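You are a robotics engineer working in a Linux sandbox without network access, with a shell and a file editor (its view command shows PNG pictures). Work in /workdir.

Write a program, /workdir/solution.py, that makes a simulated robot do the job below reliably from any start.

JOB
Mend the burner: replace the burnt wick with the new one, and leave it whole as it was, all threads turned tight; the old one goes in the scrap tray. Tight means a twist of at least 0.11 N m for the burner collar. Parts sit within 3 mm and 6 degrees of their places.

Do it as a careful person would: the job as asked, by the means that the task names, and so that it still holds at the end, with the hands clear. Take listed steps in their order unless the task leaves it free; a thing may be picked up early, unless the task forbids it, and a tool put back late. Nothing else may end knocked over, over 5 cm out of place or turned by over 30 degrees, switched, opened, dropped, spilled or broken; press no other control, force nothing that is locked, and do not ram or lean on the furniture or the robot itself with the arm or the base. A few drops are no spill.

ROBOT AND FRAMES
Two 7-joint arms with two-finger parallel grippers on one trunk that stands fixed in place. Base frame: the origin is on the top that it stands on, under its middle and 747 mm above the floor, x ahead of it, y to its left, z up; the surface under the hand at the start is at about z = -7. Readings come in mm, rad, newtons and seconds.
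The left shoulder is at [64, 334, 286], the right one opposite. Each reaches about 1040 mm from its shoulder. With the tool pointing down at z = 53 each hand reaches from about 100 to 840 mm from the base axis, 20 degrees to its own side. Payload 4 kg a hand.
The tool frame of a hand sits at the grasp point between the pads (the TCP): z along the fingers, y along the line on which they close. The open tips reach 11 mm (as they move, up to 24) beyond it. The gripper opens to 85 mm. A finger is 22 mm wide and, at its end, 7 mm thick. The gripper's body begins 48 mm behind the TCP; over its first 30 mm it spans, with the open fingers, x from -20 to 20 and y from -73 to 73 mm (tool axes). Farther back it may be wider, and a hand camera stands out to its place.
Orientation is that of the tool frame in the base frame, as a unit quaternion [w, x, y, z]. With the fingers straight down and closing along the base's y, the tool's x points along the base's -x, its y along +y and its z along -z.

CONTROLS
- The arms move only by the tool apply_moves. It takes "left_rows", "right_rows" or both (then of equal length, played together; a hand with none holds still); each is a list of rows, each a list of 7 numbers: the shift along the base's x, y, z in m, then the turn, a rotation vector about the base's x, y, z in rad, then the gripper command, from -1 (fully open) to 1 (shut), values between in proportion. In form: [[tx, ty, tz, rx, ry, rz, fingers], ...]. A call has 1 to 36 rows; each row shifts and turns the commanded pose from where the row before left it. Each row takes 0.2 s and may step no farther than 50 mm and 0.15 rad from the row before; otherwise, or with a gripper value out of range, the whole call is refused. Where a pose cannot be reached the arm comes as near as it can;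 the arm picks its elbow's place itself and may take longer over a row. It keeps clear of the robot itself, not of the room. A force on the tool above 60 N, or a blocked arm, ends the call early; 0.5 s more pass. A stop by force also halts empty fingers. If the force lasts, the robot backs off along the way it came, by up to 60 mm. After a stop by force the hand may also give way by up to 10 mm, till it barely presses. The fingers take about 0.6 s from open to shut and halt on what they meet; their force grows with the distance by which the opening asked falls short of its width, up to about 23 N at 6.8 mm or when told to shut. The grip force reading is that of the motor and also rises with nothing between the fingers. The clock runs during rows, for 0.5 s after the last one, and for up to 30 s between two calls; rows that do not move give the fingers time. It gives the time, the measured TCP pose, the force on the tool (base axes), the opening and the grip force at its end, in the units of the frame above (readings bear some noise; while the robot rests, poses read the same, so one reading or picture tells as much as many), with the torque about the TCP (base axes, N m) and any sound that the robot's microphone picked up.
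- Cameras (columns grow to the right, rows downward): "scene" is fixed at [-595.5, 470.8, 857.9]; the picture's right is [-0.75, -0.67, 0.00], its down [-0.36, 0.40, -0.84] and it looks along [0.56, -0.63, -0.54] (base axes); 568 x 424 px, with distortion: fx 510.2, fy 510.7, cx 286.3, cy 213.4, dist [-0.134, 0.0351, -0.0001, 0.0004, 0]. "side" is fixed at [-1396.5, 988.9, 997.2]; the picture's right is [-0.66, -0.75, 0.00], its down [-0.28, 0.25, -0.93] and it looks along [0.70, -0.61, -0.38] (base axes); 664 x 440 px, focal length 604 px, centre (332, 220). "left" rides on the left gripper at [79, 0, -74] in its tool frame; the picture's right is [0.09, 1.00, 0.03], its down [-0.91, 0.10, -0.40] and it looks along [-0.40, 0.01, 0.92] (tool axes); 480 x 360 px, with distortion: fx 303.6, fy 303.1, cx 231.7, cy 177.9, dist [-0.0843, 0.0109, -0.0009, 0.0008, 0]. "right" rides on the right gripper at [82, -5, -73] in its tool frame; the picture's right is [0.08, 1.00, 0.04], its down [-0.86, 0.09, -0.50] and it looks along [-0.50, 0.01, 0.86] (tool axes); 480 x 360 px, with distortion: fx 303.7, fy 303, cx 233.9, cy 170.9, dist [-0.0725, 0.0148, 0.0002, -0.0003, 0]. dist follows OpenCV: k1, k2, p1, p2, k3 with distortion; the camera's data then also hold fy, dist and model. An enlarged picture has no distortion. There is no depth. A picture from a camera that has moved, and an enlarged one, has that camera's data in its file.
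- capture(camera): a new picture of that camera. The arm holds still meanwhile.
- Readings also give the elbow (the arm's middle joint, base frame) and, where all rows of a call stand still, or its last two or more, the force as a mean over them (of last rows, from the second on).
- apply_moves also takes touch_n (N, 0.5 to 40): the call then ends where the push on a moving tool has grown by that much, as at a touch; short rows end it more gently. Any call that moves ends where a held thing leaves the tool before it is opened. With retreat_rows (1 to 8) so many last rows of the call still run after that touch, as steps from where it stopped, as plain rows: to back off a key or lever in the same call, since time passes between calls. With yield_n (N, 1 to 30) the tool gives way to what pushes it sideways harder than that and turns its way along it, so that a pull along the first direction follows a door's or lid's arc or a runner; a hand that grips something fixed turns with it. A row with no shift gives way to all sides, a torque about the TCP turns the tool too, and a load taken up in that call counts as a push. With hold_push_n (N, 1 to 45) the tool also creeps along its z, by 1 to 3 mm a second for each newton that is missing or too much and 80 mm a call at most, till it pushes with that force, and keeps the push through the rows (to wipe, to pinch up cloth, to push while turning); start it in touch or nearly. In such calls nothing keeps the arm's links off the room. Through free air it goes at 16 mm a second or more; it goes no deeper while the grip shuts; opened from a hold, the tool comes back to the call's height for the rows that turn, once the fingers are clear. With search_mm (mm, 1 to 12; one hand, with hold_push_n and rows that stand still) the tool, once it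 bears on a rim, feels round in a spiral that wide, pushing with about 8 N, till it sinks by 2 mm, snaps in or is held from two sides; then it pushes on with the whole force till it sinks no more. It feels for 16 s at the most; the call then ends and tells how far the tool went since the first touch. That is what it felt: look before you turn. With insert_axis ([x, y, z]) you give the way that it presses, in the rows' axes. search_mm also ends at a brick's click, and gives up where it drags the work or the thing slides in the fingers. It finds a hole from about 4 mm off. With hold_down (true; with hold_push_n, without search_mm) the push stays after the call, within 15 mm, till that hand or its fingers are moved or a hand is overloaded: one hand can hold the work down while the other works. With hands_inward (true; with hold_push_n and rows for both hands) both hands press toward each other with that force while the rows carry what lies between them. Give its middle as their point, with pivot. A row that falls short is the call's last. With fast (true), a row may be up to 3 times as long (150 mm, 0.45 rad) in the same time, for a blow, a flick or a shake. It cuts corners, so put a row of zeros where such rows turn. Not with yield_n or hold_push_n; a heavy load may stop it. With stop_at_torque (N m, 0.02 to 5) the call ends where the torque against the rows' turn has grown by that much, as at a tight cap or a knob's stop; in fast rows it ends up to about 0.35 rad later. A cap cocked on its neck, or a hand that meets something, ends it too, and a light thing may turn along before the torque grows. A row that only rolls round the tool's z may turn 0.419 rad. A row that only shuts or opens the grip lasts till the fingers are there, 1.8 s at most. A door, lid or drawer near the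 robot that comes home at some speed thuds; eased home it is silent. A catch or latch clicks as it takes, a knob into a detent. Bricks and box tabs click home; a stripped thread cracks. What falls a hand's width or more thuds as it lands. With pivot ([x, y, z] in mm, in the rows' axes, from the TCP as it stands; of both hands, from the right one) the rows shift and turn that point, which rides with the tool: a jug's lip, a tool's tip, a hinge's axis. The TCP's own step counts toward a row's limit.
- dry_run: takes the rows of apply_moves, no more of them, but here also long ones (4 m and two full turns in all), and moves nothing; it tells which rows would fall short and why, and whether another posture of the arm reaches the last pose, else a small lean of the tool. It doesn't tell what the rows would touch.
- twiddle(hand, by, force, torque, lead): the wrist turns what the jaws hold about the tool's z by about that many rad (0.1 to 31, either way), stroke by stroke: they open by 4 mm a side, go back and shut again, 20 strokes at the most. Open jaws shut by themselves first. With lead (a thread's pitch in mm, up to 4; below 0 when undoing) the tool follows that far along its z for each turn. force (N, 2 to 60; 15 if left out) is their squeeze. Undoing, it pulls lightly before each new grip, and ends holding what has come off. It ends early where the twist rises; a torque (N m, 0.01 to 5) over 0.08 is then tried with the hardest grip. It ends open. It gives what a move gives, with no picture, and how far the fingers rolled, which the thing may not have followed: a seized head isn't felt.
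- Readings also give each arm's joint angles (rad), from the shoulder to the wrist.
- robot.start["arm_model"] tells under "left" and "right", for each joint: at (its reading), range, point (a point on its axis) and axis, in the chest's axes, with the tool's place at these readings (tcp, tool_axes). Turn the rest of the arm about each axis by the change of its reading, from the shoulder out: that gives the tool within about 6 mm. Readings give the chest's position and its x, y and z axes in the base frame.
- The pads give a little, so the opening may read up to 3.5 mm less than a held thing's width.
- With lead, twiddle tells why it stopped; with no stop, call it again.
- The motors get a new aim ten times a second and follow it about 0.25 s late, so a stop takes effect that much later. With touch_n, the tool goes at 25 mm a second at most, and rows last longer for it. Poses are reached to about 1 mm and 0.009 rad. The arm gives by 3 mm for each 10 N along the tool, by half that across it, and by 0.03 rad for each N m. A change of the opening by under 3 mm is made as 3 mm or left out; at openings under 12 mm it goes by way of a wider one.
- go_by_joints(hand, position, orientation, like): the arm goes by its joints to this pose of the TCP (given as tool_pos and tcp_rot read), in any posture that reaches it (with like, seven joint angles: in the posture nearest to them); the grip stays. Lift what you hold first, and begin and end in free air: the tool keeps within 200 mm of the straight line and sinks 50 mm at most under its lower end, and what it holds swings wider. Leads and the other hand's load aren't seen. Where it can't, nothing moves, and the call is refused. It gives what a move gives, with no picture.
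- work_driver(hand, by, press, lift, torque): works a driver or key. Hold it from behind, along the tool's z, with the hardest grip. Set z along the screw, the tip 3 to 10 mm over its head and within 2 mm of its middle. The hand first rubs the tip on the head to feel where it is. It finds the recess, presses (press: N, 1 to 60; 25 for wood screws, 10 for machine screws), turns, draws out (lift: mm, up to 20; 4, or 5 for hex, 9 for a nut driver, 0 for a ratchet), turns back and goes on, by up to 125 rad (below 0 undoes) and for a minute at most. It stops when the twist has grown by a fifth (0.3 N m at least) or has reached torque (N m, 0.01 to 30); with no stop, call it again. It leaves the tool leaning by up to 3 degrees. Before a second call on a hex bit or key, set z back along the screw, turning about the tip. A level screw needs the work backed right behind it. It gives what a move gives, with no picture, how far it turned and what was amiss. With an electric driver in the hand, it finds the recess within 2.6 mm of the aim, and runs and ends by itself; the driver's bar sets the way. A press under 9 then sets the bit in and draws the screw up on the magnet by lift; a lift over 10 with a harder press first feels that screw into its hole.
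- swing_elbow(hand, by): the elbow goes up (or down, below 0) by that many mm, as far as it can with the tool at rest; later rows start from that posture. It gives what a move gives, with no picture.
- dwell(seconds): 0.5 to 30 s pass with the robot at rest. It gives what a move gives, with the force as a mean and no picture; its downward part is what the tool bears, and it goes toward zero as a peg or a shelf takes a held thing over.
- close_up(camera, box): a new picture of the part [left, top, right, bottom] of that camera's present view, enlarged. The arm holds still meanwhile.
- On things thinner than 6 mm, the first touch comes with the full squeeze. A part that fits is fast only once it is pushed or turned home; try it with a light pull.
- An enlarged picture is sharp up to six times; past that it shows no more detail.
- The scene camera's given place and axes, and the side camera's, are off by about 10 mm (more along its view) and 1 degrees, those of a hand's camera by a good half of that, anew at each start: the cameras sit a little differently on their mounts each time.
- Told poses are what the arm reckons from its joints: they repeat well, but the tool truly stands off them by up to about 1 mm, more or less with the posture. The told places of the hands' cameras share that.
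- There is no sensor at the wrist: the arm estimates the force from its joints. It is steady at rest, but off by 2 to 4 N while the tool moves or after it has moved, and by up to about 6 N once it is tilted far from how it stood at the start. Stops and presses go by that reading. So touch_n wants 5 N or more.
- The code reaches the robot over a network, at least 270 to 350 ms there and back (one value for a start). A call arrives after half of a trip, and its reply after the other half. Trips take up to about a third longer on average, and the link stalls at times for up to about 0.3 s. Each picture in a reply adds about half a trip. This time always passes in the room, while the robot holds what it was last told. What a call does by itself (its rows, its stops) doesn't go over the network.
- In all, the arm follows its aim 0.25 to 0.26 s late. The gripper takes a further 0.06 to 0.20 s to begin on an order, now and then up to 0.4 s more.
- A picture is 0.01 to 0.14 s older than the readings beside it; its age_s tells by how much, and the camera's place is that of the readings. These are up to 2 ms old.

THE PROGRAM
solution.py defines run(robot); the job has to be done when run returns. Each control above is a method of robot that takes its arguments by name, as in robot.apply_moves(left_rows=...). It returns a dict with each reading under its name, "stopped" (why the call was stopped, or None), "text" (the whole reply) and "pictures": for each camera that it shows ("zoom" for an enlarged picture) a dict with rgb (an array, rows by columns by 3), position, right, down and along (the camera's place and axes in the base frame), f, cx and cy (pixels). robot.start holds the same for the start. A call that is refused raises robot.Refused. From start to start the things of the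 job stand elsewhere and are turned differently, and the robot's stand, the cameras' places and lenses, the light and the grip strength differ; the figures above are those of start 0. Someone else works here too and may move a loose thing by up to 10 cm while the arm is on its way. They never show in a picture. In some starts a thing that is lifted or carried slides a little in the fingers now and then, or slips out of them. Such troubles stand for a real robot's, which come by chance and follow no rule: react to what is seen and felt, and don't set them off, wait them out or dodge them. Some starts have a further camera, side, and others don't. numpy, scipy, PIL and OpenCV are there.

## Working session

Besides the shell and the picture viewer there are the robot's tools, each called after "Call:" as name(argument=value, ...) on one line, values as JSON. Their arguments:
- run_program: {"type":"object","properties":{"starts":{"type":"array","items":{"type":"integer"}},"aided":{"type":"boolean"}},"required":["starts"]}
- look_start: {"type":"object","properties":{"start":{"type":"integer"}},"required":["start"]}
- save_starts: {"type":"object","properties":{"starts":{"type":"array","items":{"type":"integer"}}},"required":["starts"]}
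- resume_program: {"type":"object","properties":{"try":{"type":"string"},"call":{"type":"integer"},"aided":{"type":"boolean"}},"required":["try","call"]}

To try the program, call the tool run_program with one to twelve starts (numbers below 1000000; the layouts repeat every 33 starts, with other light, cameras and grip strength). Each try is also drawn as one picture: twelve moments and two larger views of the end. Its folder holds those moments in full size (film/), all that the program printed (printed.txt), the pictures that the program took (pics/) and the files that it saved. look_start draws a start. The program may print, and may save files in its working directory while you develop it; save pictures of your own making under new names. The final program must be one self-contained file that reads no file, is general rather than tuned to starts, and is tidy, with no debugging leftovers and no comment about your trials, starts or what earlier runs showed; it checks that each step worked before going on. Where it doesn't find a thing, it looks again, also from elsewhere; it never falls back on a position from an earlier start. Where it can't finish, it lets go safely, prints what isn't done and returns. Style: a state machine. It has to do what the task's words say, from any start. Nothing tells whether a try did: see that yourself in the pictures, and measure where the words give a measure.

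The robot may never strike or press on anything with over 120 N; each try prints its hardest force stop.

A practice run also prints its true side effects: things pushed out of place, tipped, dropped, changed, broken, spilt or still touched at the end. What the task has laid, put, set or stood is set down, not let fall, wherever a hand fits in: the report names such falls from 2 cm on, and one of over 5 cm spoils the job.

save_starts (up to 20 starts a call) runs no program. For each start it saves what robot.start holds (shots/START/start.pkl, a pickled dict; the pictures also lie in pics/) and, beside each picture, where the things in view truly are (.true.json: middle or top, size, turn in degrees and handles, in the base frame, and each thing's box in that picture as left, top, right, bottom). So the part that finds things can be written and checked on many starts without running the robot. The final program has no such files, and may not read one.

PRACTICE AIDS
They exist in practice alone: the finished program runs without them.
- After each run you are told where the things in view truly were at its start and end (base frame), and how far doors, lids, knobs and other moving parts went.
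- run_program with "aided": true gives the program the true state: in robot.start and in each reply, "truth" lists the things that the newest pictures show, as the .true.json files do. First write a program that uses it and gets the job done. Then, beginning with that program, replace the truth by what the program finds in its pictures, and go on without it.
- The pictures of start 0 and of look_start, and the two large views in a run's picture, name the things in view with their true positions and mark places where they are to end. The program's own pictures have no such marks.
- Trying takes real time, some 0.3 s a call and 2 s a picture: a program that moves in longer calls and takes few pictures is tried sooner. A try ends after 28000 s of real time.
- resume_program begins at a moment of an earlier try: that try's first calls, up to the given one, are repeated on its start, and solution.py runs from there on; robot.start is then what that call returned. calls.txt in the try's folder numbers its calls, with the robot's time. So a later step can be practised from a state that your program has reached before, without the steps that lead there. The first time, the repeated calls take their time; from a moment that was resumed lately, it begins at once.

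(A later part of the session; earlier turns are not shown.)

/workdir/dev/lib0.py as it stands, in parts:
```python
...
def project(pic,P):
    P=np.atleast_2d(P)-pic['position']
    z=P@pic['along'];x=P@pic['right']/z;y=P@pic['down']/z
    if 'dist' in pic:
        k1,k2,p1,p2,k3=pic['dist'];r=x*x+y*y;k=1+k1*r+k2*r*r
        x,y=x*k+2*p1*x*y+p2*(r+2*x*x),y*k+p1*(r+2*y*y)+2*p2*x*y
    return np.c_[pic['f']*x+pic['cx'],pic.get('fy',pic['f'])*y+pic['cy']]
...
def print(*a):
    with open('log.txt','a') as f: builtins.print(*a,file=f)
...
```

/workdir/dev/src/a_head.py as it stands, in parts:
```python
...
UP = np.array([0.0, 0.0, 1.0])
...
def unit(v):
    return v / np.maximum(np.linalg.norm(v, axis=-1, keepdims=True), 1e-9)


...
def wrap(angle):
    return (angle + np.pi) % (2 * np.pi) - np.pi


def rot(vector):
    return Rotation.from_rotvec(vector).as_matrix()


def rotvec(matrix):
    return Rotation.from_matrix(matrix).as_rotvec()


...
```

View /workdir/pics/m1.png

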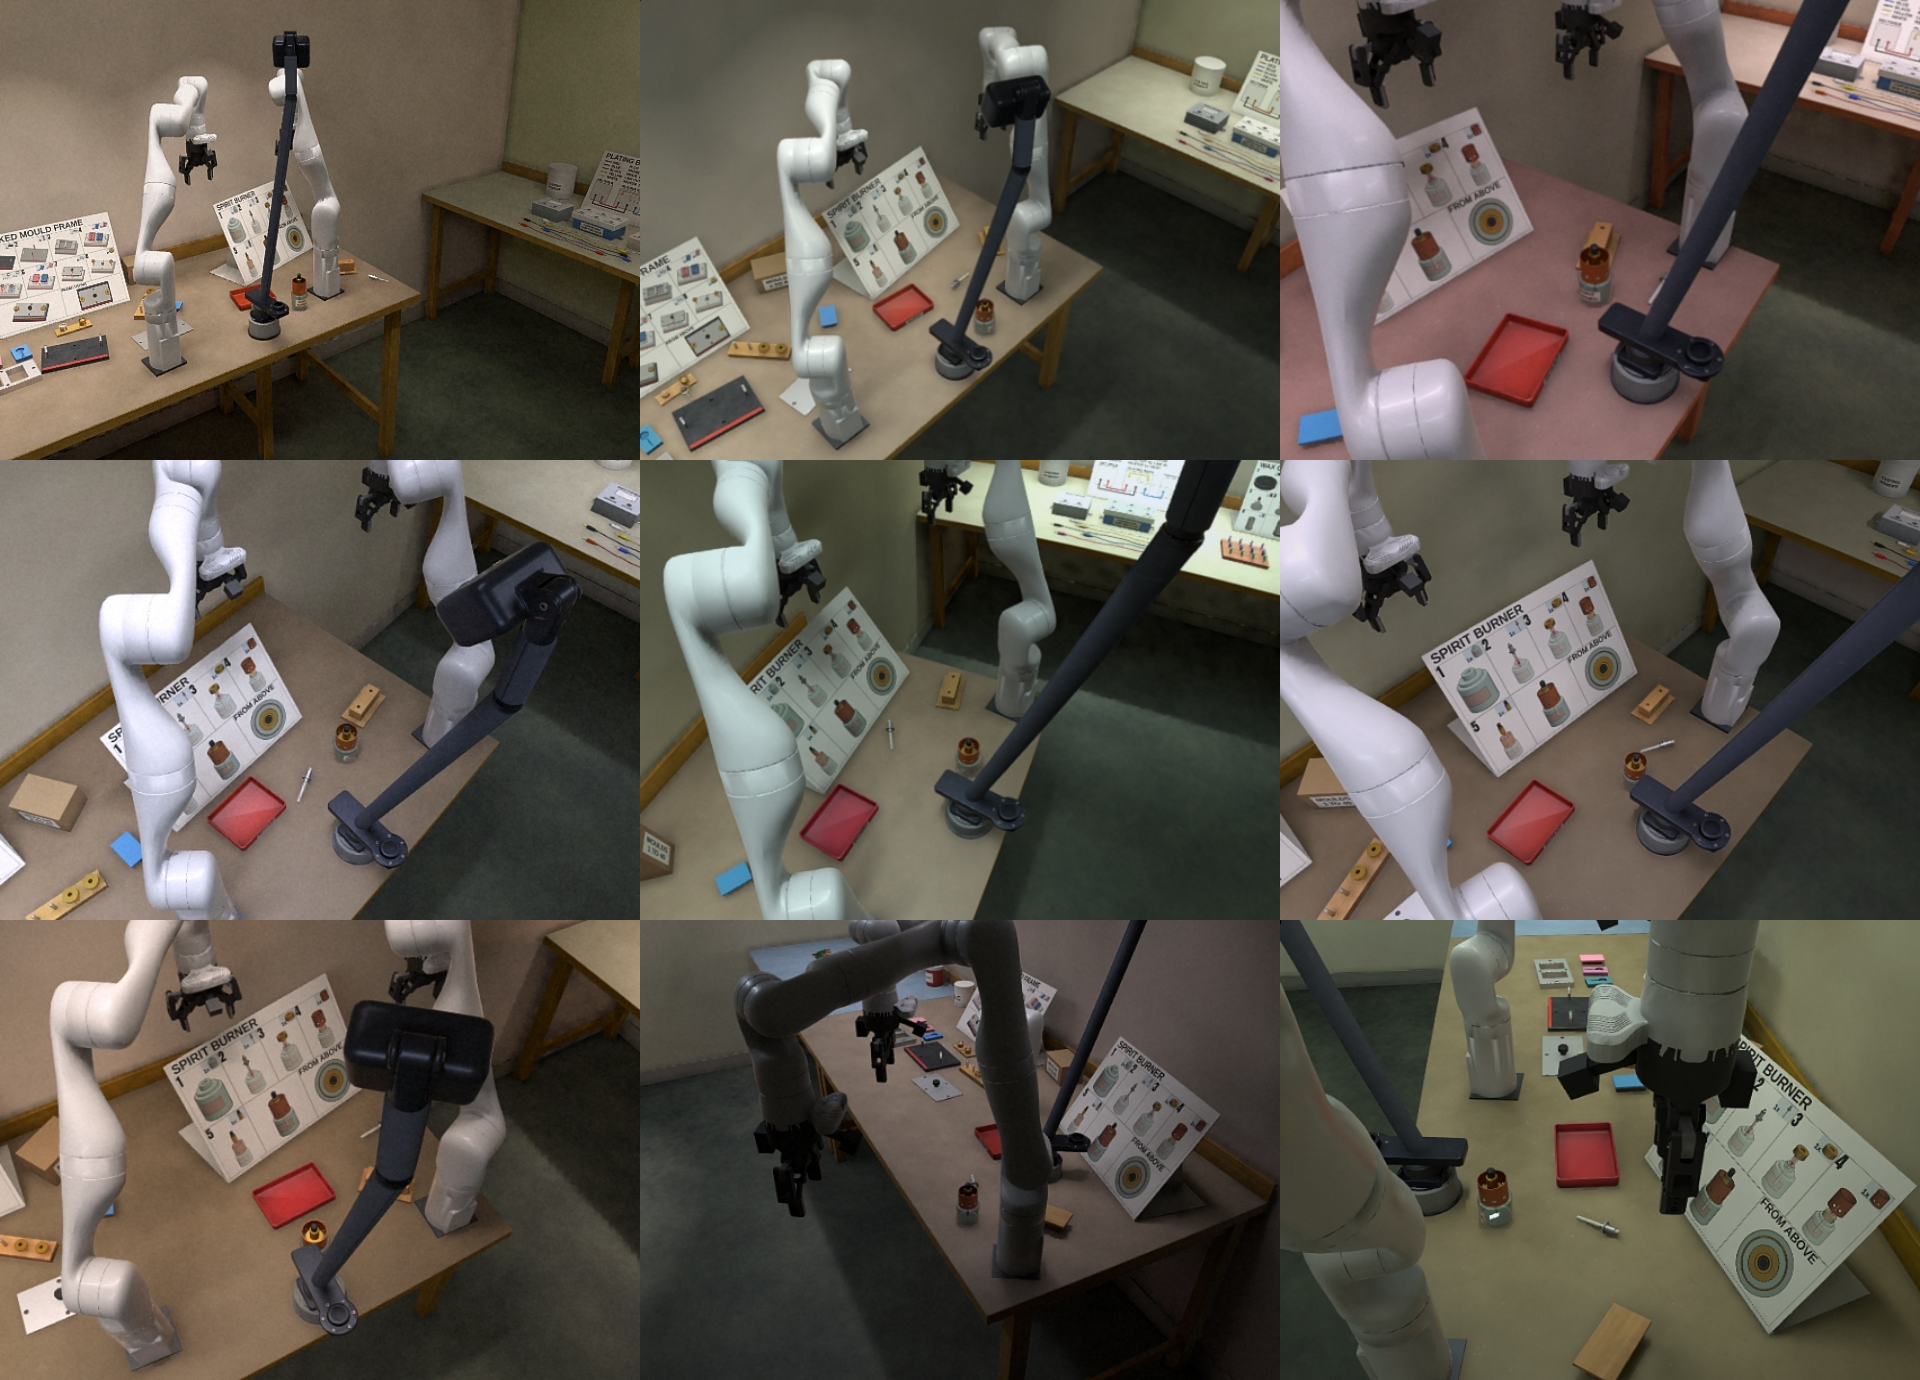

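```bash
cd /workdir && cat > dev/pole.py <<'E'
exec(open('dev/lib0.py').read().split('import builtins')[0])
from scipy.optimize import least_squares
V=[(0,'side'),(1,'scene'),(3,'scene'),(7,'scene'),(8,'scene'),(16,'scene'),(17,'scene'),(21,'scene'),(23,'scene')]
P=[pickle.load(open(f'shots/{n}/start.pkl','rb'))['pictures'][c] for n,c in V]
O={'foot':{0:(263,305),1:(318,341),2:(373,330),3:(367,360),4:(337,330),5:(395,343),6:(322,362),7:(416,217),8:(138,225)},
'knee':{0:(291,97),1:(382,168),3:(509,243),4:(543,76),6:(395,258)},
'head':{0:(291,50),1:(377,99),3:(500,135),6:(420,132)},
'front':{1:(297,326),2:(325,312),3:(338,338),4:(302,317),5:(358,331),6:(303,330),8:(187,228)},
'rear':{1:(348,364),2:(440,367),3:(403,400),4:(383,362),5:(445,383),6:(345,410),7:(450,221)}}
for k,o in O.items():
    f=lambda X:np.concatenate([project(P[i],X)[0]-np.array(u)*P[i]['rgb'].shape[1::-1]/[640,460] for i,u in o.items()])
    r=least_squares(f,[0,0,200.]);print(k,r.x,np.abs(r.fun).mean())
E
python dev/pole.py
cat > dev/layouts.py <<'E'
import json,glob,pickle,numpy as np
def truth(s):
    T={};other=[]
    for f in glob.glob(f'/workdir/shots/{s}/pics/*.true.json'):
        for t in json.load(open(f))['things']:
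            if t['name'] in T and t.get('centre')!=T[t['name']].get('centre'): 
                if not any(o.get('centre')==t.get('centre') for o in other): other.append(t)
            else: T[t['name']]=t
    return T,other
if __name__=='__main__':
    for s in range(33):
        T,o=truth(s)
        if not T: print(s,'none');continue
        g=lambda n,k='centre':np.array(T[n][k][:2],int) if n in T else None
        d=pickle.load(open(f'/workdir/shots/{s}/start.pkl','rb'))
        print(s,'jar',g('burner jar'),'wick',g('new wick'),T.get('new wick',{}).get('yaw'),'tray',g('scrap tray','top'),'leaf',g('leaflet'),T.get('leaflet',{}).get('yaw'),'stand',g('wick stand'),'L',np.array(d['left_tool_pos'],int),'R',np.array(d['right_tool_pos'],int))
E
python dev/layouts.py
```

```text
foot [-22.56   7.1  125.51] 4.0037537138978205
knee [-172.28   18.51  736.03] 2.3369067138245767
head [-115.12  -22.2   818.84] 3.3638673323993613
front [ 54.35  11.9  118.57] 2.714537668524394
rear [-126.05   20.4   141.1 ] 2.1600815662752444
0 jar [  45 -189] wick [  -9 -544] 118.0 tray [193 -90] leaf [ 435 -317] -77.0 stand None L [456 -52 365] R [ 423 -462  361]
1 jar [  34 -145] wick [ 209 -226] -173.0 tray [244 -29] leaf [ 463 -185] -81.0 stand [ 261 -419] L [458 -38 365] R [ 376 -538  327]
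2 jar [ 563 -587] wick [ 455 -500] -172.0 tray [ 411 -346] leaf None None stand [ 617 -710] L [455 -57 365] R [ 425 -620  306]
3 jar [ 166 -105] wick [  73 -181] 2.0 tray [182  90] leaf [501 -12] -100.0 stand [ 226 -208] L [458 -25 367] R [ 432 -454  259]
4 jar [ 199 -562] wick [ 311 -647] 168.0 tray [ 315 -404] leaf [534 236] -78.0 stand [ 337 -867] L [459 -19 366] R [ 206 -781  286]
5 jar [ 547 -640] wick [ 458 -585] 93.0 tray [ 444 -367] leaf [ 723 -524] -45.0 stand None L [455 -63 368] R [ 417 -482  332]
6 jar [ 440 -729] wick [ 361 -555] 98.0 tray [ 412 -372] leaf None None stand None L [454 -71 369] R [ 206 -781  296]
7 jar [ 181 -129] wick [176   0] 30.0 tray [203 139] leaf [387  93] -82.0 stand None L [459 -23 367] R [ 466 -491  336]
8 jar [  67 -106] wick [273 -85] 40.0 tray [230 162] leaf [427 -69] -83.0 stand None L [452 -82 340] R [ 453 -622  309]
9 jar [ 259 -298] wick [ 144 -392] 122.0 tray [266 -14] leaf [ 500 -148] -96.0 stand [ 286 -485] L [543  -2 299] R [ 359 -514  346]
10 jar [267 -93] wick [161 -57] 82.0 tray [189 168] leaf [397 143] -74.0 stand [ 207 -268] L [458  40 373] R [ 365 -280  345]
11 jar [ 214 -378] wick [ 345 -276] -125.0 tray [ 262 -136] leaf [ 513 -178] -79.0 stand [ 251 -572] L [459  -5 366] R [ 393 -610  263]
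12 jar [141  41] wick [  38 -216] -173.0 tray [ 170 -104] leaf [371  77] -87.0 stand [ 218 -253] L [427 168 312] R [ 475 -262  288]
13 none
14 jar [ 153 -207] wick [ 365 -298] 4.0 tray [272  77] leaf [497   2] -86.0 stand None L [453 -73 364] R [ 426 -620  320]
15 jar [  91 -219] wick [ 157 -275] 60.0 tray [229 -83] leaf [ 432 -215] -88.0 stand None L [458 -34 362] R [ 476 -600  276]
16 jar [110 -51] wick [ 119 -153] -36.0 tray [213 150] leaf [ 410 -110] -97.0 stand [ 192 -246] L [537  81 341] R [ 464 -359  311]
17 jar [ 99 -36] wick [ 327 -301] 7.0 tray [238 -50] leaf [ 493 -113] -73.0 stand [ 177 -248] L [543  -8 305] R [ 440 -449  271]
18 jar [ 202 -236] wick [  11 -178] -158.0 tray [ 185 -119] leaf [ 456 -114] -98.0 stand [ 185 -455] L [459 -12 367] R [ 438 -611  270]
19 jar [ 259 -170] wick [  94 -237] -60.0 tray [217   0] leaf [520 -71] -78.0 stand None L [454 -76 362] R [ 421 -623  308]
20 jar [ 281 -193] wick [194 -63] -76.0 tray [276  76] leaf [ 488 -113] -74.0 stand None L [459 -28 366] R [ 396 -585  366]
21 jar [177 200] wick [171  69] -170.0 tray [ 107 -126] leaf None None stand None L [403 533 344] R [371  60 325]
22 jar [ 112 -105] wick [ 209 -264] 83.0 tray [253 -23] leaf [ 477 -155] -85.0 stand [ 109 -487] L [450 -88 259] R [ 437 -506  313]
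23 jar [123 -51] wick [287 -69] 59.0 tray [260 103] leaf [533 -44] -67.0 stand [ 311 -299] L [365  90 358] R [ 348 -300  358]
24 jar [202 -43] wick [ 272 -155] 1.0 tray [241 133] leaf [452  15] -84.0 stand [ 206 -215] L [448 102 260] R [ 489 -306  303]
25 jar [257 -24] wick [ 262 -184] -34.0 tray [227 110] leaf [493  24] -98.0 stand [ 269 -345] L [432 158 270] R [ 459 -289  261]
26 jar [316 -89] wick [ 251 -200] -96.0 tray [ 122 -109] leaf [458   6] -84.0 stand [ 218 -293] L [459  23 362] R [ 438 -485  304]
27 jar [236  -7] wick [152  19] -173.0 tray [197 182] leaf [451 160] -81.0 stand [ 187 -269] L [417 192 365] R [449 -94 268]
28 jar [ 266 -135] wick [ 98 -90] 93.0 tray [251  37] leaf [ 456 -237] -97.0 stand [ 243 -383] L [459 -18 371] R [ 445 -547  276]
29 jar [ 119 -190] wick [ 243 -168] -100.0 tray [227   0] leaf [ 509 -159] -87.0 stand None L [458 -37 368] R [ 518 -537  282]
30 jar [247   8] wick [152 -77] 34.0 tray [182 177] leaf [481 -49] -89.0 stand [ 269 -196] L [403 220 353] R [ 356 -121  361]
31 jar [ 197 -335] wick [ 220 -436] 42.0 tray [ 287 -143] leaf [ 571 -285] -70.0 stand [ 339 -595] L [458 -39 370] R [ 466 -575  301]
32 jar [ 272 -563] wick [ 192 -676] -43.0 tray [ 304 -413] leaf [ 543 -399] -75.0 stand [ 358 -634] L [543 -14 277] R [ 430 -635  279]
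```

```bash
cd /workdir
cat > dev/src/b_chain.py <<'E'


# ---------------------------------------------------------------- the robot's shape

def beads(a, b, radius, count):
    """A row of spheres (x, y, z, radius) from a to b."""
    return np.column_stack([np.linspace(a, b, count), np.full(count, float(radius))])


MAST = np.vstack([beads([0, 0, 15], [0, 0, 75], 54, 3),
                  beads([38, -12, 112], [-110, -12, 125], 22, 9),
                  beads([38, 12, 112], [-110, 12, 125], 22, 9),
                  beads([-22, 0, 125], [-172, 0, 736], 26, 28),
                  beads([-130, -30, 815], [-130, 30, 815], 70, 2)])
HAND = np.vstack([beads([0, 0, -105], [0, 0, -280], 42, 6),
                  beads([0, -22, -72], [0, 22, -72], 25, 3),
                  beads([88, 0, -90], [60, 0, -125], 27, 2),
                  beads([62, -28, -160], [62, 28, -160], 25, 3),
                  beads([-48, 0, -100], [-48, 0, -115], 27, 2)])


def tip_reach(gap):
    """How far the finger tips stand out beyond the TCP at this opening."""
    return 24.0 - 13.0 * (gap / 85.0) ** 2


def finger_beads(gap):
    out, tip = gap / 2, tip_reach(gap)
    one = np.vstack([beads([-6, out + 4, tip - 5], [6, out + 4, tip - 5], 6, 2),
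                     beads([0, out + 7, tip - 18], [0, out + 12, tip - 40], 13, 2),
                     beads([0, out + 18, tip - 55], [0, 42 + out / 3, -72], 19, 2)])
    return np.vstack([one, one * [1, -1, 1, 1]])


def gaps(a, b):
    """The least room between each stack of spheres in a and the spheres b."""
    squares = (a[..., :3] ** 2).sum(-1)[..., None] + (b[:, :3] ** 2).sum(-1) - 2 * a[..., :3] @ b[:, :3].T
    return (np.sqrt(np.maximum(squares, 0)) - a[..., 3:] - b[:, 3]).min(axis=(-1, -2))


class Chain:
    """Kinematics of one arm. The methods take a stack of postures."""

    def __init__(self, start, name):
        model = start["arm_model"][name]
        frame, origin = np.array(start["chest axes"]), np.array(start["chest position"])
        self.at = np.array(model["at"])
        self.low, self.high = np.array(model["range"]).T
        self.points = np.array(model["point"]) @ frame + origin
        self.axes = unit(np.array(model["axis"]) @ frame)
        self.tcp = np.array(model["tcp"]) @ frame + origin
        self.tool = rot(rotvec((np.array(model["tool_axes"]) @ frame).T))
        self.foot = self.points[0] * [1, 1, 0]
        self.column = beads(self.foot, self.foot + self.points[1, 2] * UP, 50, 8)
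        self.column[-1, 3] = 72

    def forward(self, q):
        """Points on the joints' axes, those axes, the TCP and the tool's orientation."""
        turn, shift = np.broadcast_to(np.eye(3), (len(q), 3, 3)), np.zeros((len(q), 3))
        points, axes = np.empty((2, len(q), 7, 3))
        for j, angle in enumerate((q - self.at).T[:, :, None, None]):
            points[:, j], axes[:, j] = turn @ self.points[j] + shift, turn @ self.axes[j]
            k = np.cross(np.eye(3), self.axes[j])
            turn = turn @ (np.eye(3) + np.sin(angle) * k + (1 - np.cos(angle)) * (k @ k))
            shift = points[:, j] - turn @ self.points[j]
        return points, axes, turn @ self.tcp + shift, turn @ self.tool

    def solve(self, q, pos, tool, rounds, keep_off=None):
        """Move the postures towards the poses by least joint motion; also give what is left over."""
        for _ in range(rounds):
            points, axes, tcp, turn = self.forward(q)
            miss = np.hstack([(pos - tcp) / 1000, rotvec(tool @ turn.transpose(0, 2, 1))])
            jacobian = np.concatenate([np.cross(axes, tcp[:, None] - points) / 1000, axes], axis=2)
            square = jacobian.transpose(0, 2, 1) @ jacobian + 1e-5 * np.eye(6)
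            step = (jacobian @ np.linalg.solve(square, miss[..., None]))[..., 0]
            q = q + step / np.maximum(1, np.abs(step).max(1, keepdims=True) / 0.7)
            if keep_off is not None:
                q = np.clip(wrap(q), self.low + keep_off, self.high - keep_off)
        return q, np.abs(miss).max(1)

    def margin(self, q):
        return np.minimum(q - self.low, self.high - q).min(-1)

    def spheres(self, q, in_hand):
        """The links and the hand as spheres; in_hand holds the hand's, in the tool frame."""
        points, _, tcp, turn = self.forward(q)
        along = np.linspace(0, 1, 6)[1:, None]
        links = np.hstack([points[:, [a]] * (1 - along) + points[:, [a + 2]] * along for a in (1, 3)])
        centres = np.hstack([links, tcp[:, None] + in_hand[:, :3] @ turn.transpose(0, 2, 1)])
        radii = np.r_[55, 50, 50, 55, 75, 55, 48, 45, 48, 58, in_hand[:, 3]]
        return np.concatenate([centres, np.broadcast_to(radii[:, None], (len(q), len(radii), 1))], axis=2)
E
cat > dev/overlay_robot.py <<'E'
exec(open('dev/lib0.py').read().split('class B')[0])
exec(open('dev/src/a_head.py').read());exec(open('dev/src/b_chain.py').read())
ims=[]
for n,c in [(23,'scene'),(3,'scene'),(17,'scene'),(21,'scene')]:
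    d=pickle.load(open(f'shots/{n}/start.pkl','rb'));p=d['pictures'][c];k=1.7
    im=cv2.resize(((p['rgb'][...,::-1]/255.)**.6*255).astype('uint8'),None,fx=k,fy=k)
    S=[MAST]
    for h in('left','right'):
        ch=Chain(d,h);S+=[ch.column,ch.spheres(np.array([d[h+'_joint angles']]),np.vstack([HAND,finger_beads(85)]))[0]]
    for s in np.vstack(S):
        z=(s[:3]-p['position'])@p['along']
        if z<100: continue
        u=project({k_:v for k_,v in p.items()},s[:3])[0]
        if abs(u).max()<2000: cv2.circle(im,tuple((u*k).astype(int)),int(s[3]/z*p['f']*k),(0,255,0),1)
    ims.append(cv2.resize(im,(960,720)))
cv2.imwrite('pics/m1.png',np.vstack([np.hstack(ims[i:i+2]) for i in (0,2)]))
E
python dev/overlay_robot.py
```

```text
(no output)
```

View /workdir/pics/m1.png

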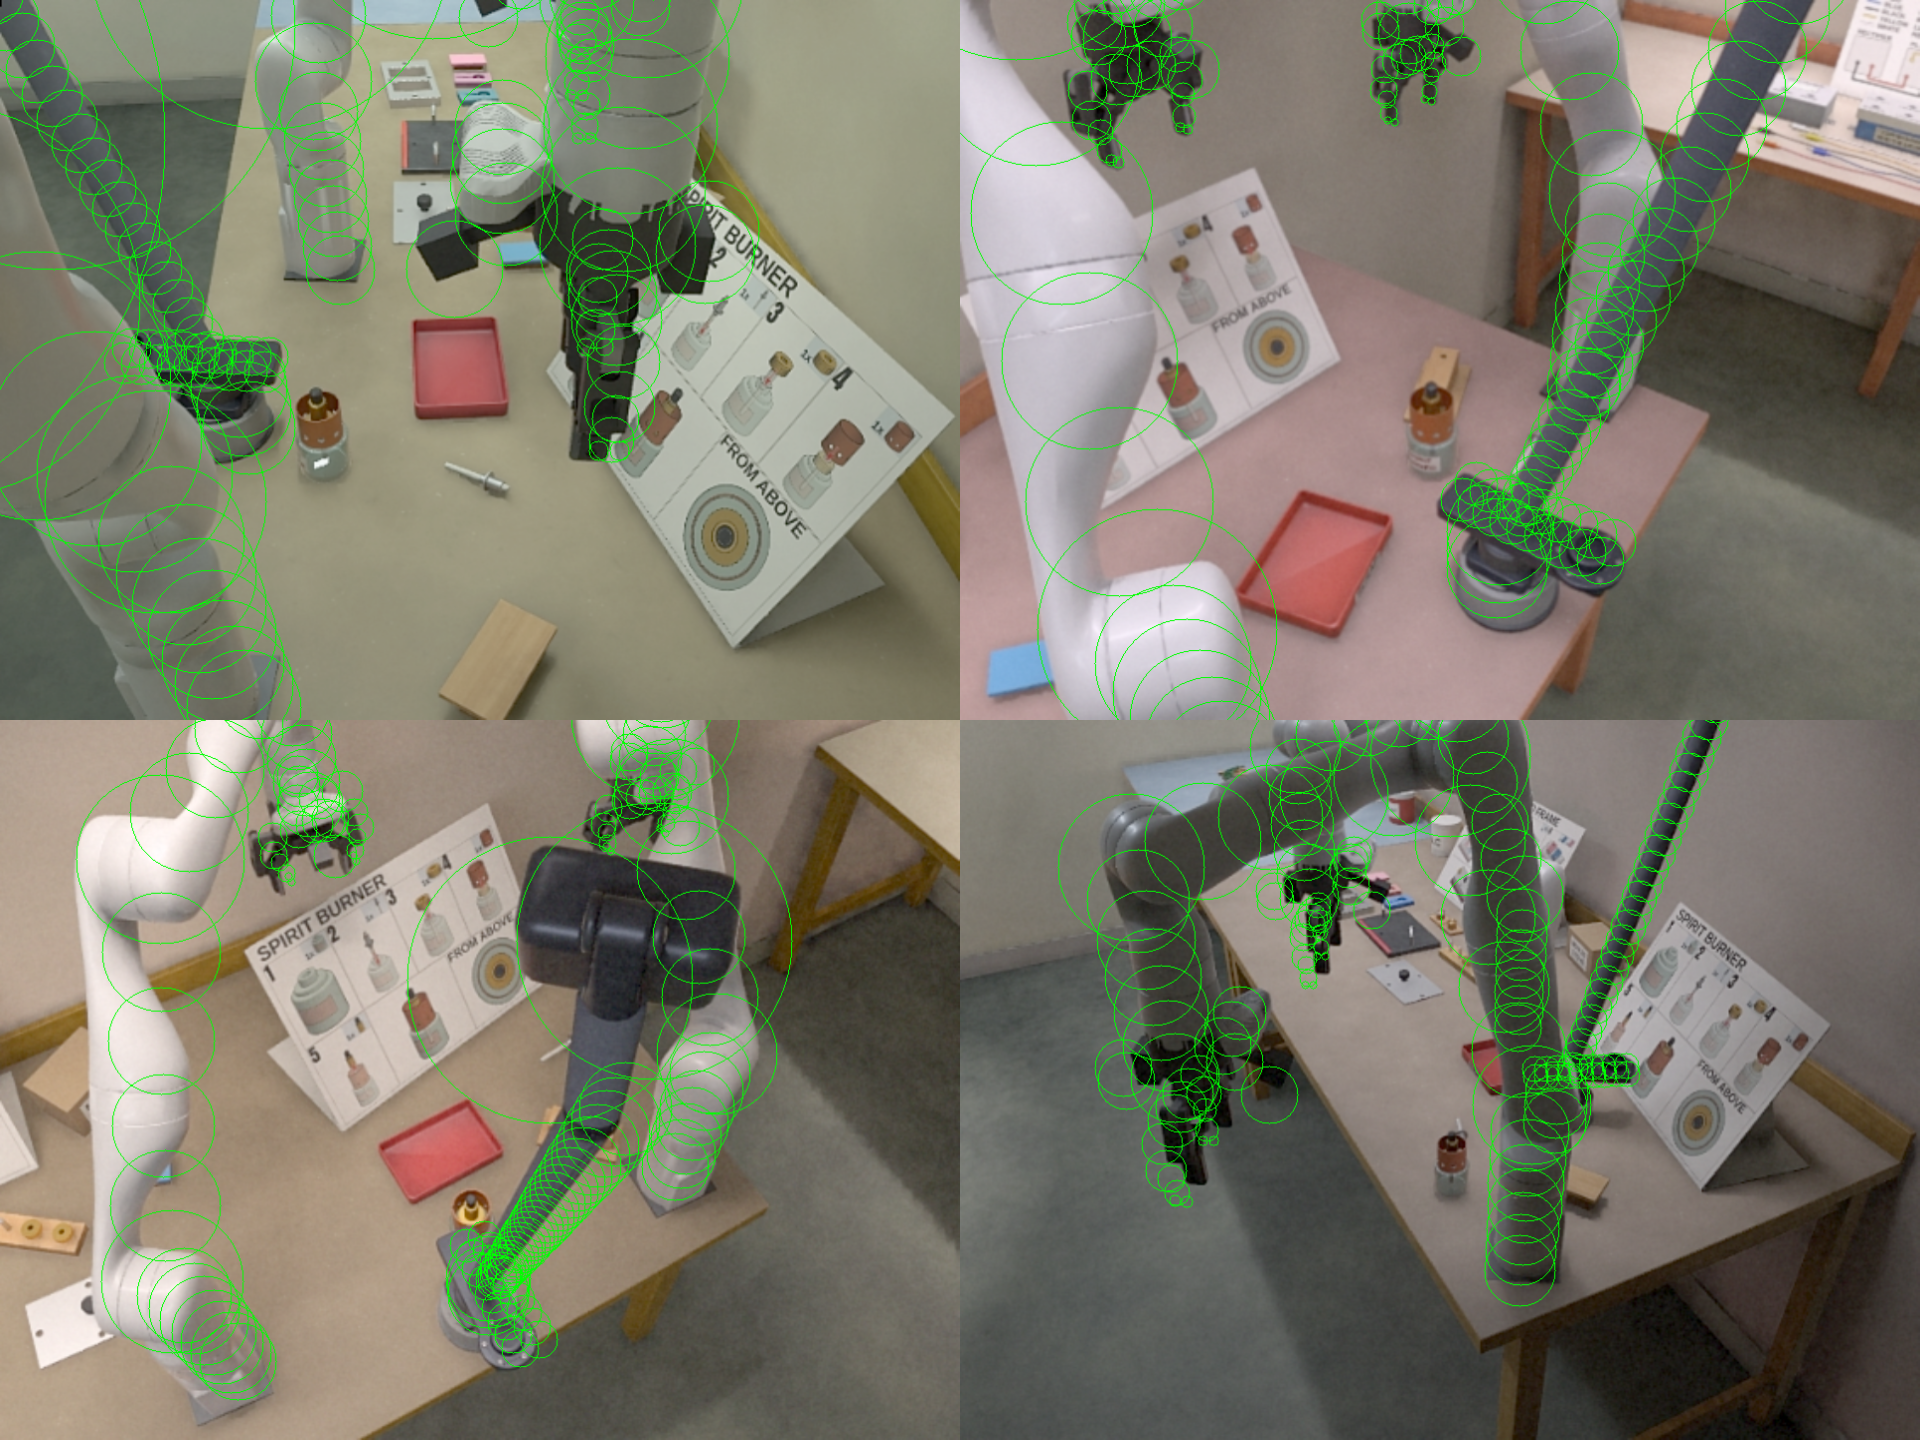

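```bash
cd /workdir && cat > dev/t1.py <<'E'

np.set_printoptions(precision=2,suppress=True,linewidth=200)
def run(robot):
    h='right';ch=Chain(robot.start,h);r=robot.start
    Q=lambda r:np.array(r[h+'_joint angles']);P=lambda r:np.array(r[h+'_tool_pos']);T=lambda r:Rotation.from_quat(np.roll(r[h+'_tcp_rot'],-1)).as_matrix()
    def joints(q):
        _,_,p,R=ch.forward(np.array([q],float))
        try:
            r=robot.go_by_joints(hand=h,position=p[0].tolist(),orientation=np.roll(Rotation.from_matrix(R[0]).as_quat(),1).tolist(),like=list(map(float,q)))
        except robot.Refused as e: print('refused',q,p,e);return None
        print('J',np.array(q),'dq',Q(r)-q,'dp',P(r)-p[0],'t',r['time'],r['stopped'],[l for l in r['text'].split('\n') if not l.startswith(('left_','right_','chest','time'))]);return r
    def lin(r,d,w,n):
        q=Q(r)[None];p=P(r);R=T(r)
        for i in range(1,n+1): q,_=ch.solve(q,p+np.array(d)*i/n,rot(np.array(w,float)*i/n)@R,3)
        r2=robot.apply_moves(right_rows=[[*(np.array(d)/n/1000),*(np.array(w)/n),-1]]*n)
        print('L',d,w,'pred',q[0]-Q(r),'real',Q(r2)-Q(r),'t',r2['time'],'short' if 'out of reach' in r2['text'] else '');return r2
    r=lin(r,[0,0,60],[0,0,0],3)
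    r=joints([0,0.2,0,1.3,0,1.64,0]) or r
    r=lin(r,[0,0,0],[0,0,0],10)
    r=lin(r,[0,0,-40],[0,0,0],4)
    r=lin(r,[0,0,0],[0,0,2],6)
    r=lin(r,[0,0,0],[0,0,-4],12)
    r=lin(r,[0,0,0],[0,0,2],6)
    r=lin(r,[0,-200,0],[0,0,0],6)
    r=joints([0.9,0.7,1.2,1.6,-0.7,1.4,2.5]) or r
    r=lin(r,[0,0,0],[0,0,0],10)
    r=lin(r,[0,0,30],[0,0,0],10)
    r=joints([-0.9,0.7,-1.2,1.6,0.7,1.4,-2.5]) or r
    r=lin(r,[0,0,30],[0,0,0],10)
    r=lin(r,[-60,0,30],[0,-.5,0],10)
    r=joints([-1.2,-0.2,0,1.3,0,1.6,0]) or r
    p0=P(r)
    for i in range(12):
        r=robot.apply_moves(right_rows=[[.0003,0.0002,.0001,0,0,0,-1]]);print(P(r)-p0)
E
cat dev/src/a_head.py dev/src/b_chain.py dev/t1.py > solution.py
```

```text
(no output)
```

Call:
run_program(starts=[0], aided=true)

```text
start 0: the program ran to its end; ended at 68 s after 27 calls; force stops 1, the hardest at 64 N; side effects: none; picture: runs/016_start0/film.png
truly, at the start (base frame, mm): burner jar middle [45.0, -189.0, 28.0], turned -104.0 degrees; new wick middle [-9.0, -544.0, 2.0], turned 118.0 degrees; wind guard middle [45.0, -189.0, 69.0], turned -104.0 degrees; snuffer cap middle [45.0, -189.0, 91.0], turned -104.0 degrees; scrap tray top [193.0, -90.0, -3.0], turned -104.0 degrees; leaflet middle [435.0, -317.0, 131.0], turned -77.0 degrees; mould carton middle [626.0, 137.0, 31.0], turned -100.0 degrees; thumb nut middle [449.0, 185.0, 17.0], turned -41.0 degrees; rubber pad middle [329.0, 167.0, 9.0], turned -44.0 degrees; thumb nut middle [413.0, 216.0, 17.0], turned -41.0 degrees; wooden block middle [329.0, 167.0, -1.0], turned -44.0 degrees
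truly, at the end (base frame, mm): burner jar middle [45.0, -189.0, 28.0], turned -104.0 degrees; new wick middle [-9.0, -544.0, 2.0], turned 118.0 degrees; wind guard middle [45.0, -189.0, 69.0], turned -104.0 degrees; snuffer cap middle [45.0, -189.0, 91.0], turned -104.0 degrees; scrap tray top [193.0, -90.0, -3.0], turned -104.0 degrees; leaflet middle [415.0, -292.0, 131.0], turned -75.0 degrees; mould carton middle [626.0, 137.0, 31.0], turned -100.0 degrees; thumb nut middle [449.0, 185.0, 17.0], turned -41.0 degrees; rubber pad middle [329.0, 167.0, 9.0], turned -44.0 degrees; thumb nut middle [413.0, 216.0, 17.0], turned -41.0 degrees; wooden block middle [329.0, 167.0, -1.0], turned -44.0 degrees
L [0, 0, 60] [0, 0, 0] pred [-0.04 -0.01  0.   -0.19  0.01  0.18 -0.02] real [-0.04 -0.02 -0.   -0.19  0.01  0.18 -0.03] t 1.3 
J [0.   0.2  0.   1.3  0.   1.64 0.  ] dq [ 0.02  0.    0.02 -0.    0.    0.    0.  ] dp [-0.24 -0.21  0.34] t 9.4 None []
L [0, 0, 0] [0, 0, 0] pred [-0. -0.  0. -0. -0.  0. -0.] real [0. 0. 0. 0. 0. 0. 0.] t 12.2 
L [0, 0, -40] [0, 0, 0] pred [-0.   -0.   -0.    0.13  0.   -0.13 -0.  ] real [-0.    0.   -0.    0.13  0.   -0.13 -0.  ] t 13.9 
L [0, 0, 0] [0, 0, 2] pred [-0.2   0.01 -0.25 -0.    0.05 -0.    1.95] real [-0.83  0.25 -1.31 -0.03  0.43  0.09  1.58] t 16.5 
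L [0, 0, 0] [0, 0, -4] pred [ 0.49 -0.22  0.87  0.01 -0.34 -0.08 -3.66] real [ 1.75 -0.03  2.72  0.05 -0.84  0.01 -3.12] t 20.7 
L [0, 0, 0] [0, 0, 2] pred [-0.26 -0.17 -0.53 -0.    0.21 -0.08  1.76] real [-0.98 -0.21 -1.48 -0.03  0.42 -0.11  1.54] t 23.2 
L [0, -200, 0] [0, 0, 0] pred [-0.36  0.11  0.15 -0.15 -0.04  0.04  0.5 ] real [-0.36  0.11  0.15 -0.15 -0.04  0.04  0.5 ] t 25.5 
J [ 0.9  0.7  1.2  1.6 -0.7  1.4  2.5] dq [-0.05 -0.04 -0.1  -0.04  0.07  0.   -0.07] dp [ 1.48 -2.37  8.88] t 32.1 None []
L [0, 0, 0] [0, 0, 0] pred [ 0.  0.  0. -0.  0.  0.  0.] real [ 0. -0.  0.  0.  0. -0.  0.] t 35.0 
L [0, 0, 30] [0, 0, 0] pred [ 0.   -0.03  0.02 -0.06  0.03  0.07 -0.03] real [ 0.02 -0.03  0.02 -0.02  0.02  0.03 -0.02] t 38.0 
J [-0.9  0.7 -1.2  1.6  0.7  1.4 -2.5] dq [ 1.35 -0.14  1.7  -0.13 -1.01  0.03  3.69] dp [  7.09 198.62  -6.99] t 43.8 stopped (right hand): the force on the tool passed its limit at 64 N (the readings are from after the stop); the commanded pose is now the measured one ['stops so far: 1, the hardest at 64 N', 'stopped (right hand): the force on the tool passed its limit at 64 N (the readings are from after the stop); the commanded pose is now the measured one']
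L [0, 0, 30] [0, 0, 0] pred [ 0.   -0.03  0.01 -0.06  0.01  0.08 -0.02] real [-0.01 -0.04  0.   -0.05  0.01  0.06 -0.02] t 46.7 
L [-60, 0, 30] [0, -0.5, 0] pred [ 0.29 -0.53 -0.    0.58  0.31 -0.63 -0.31] real [ 0.26 -0.53 -0.03  0.58  0.3  -0.63 -0.29] t 49.6 
J [-1.2 -0.2  0.   1.3  0.   1.6  0. ] dq [ 0.05 -0.    0.03  0.    0.01 -0.   -0.01] dp [-0.01  0.12  0.26] t 55.4 None ['stops so far: 1, the hardest at 64 N']
[ 0.2  0.  -0.3]
[ 0.2  0.  -0.2]
[ 1.   0.9 -0.3]
[ 0.9  0.9 -0.3]
[ 1.   0.9 -0.3]
[ 1.5  1.3 -0.2]
[ 1.5  1.3 -0.1]
[1.6 1.4 0.7]
[2.4 2.1 0.7]
[2.4 2.1 0.7]
[3.4 2.5 0.6]
[3.3 2.5 0.7]
```

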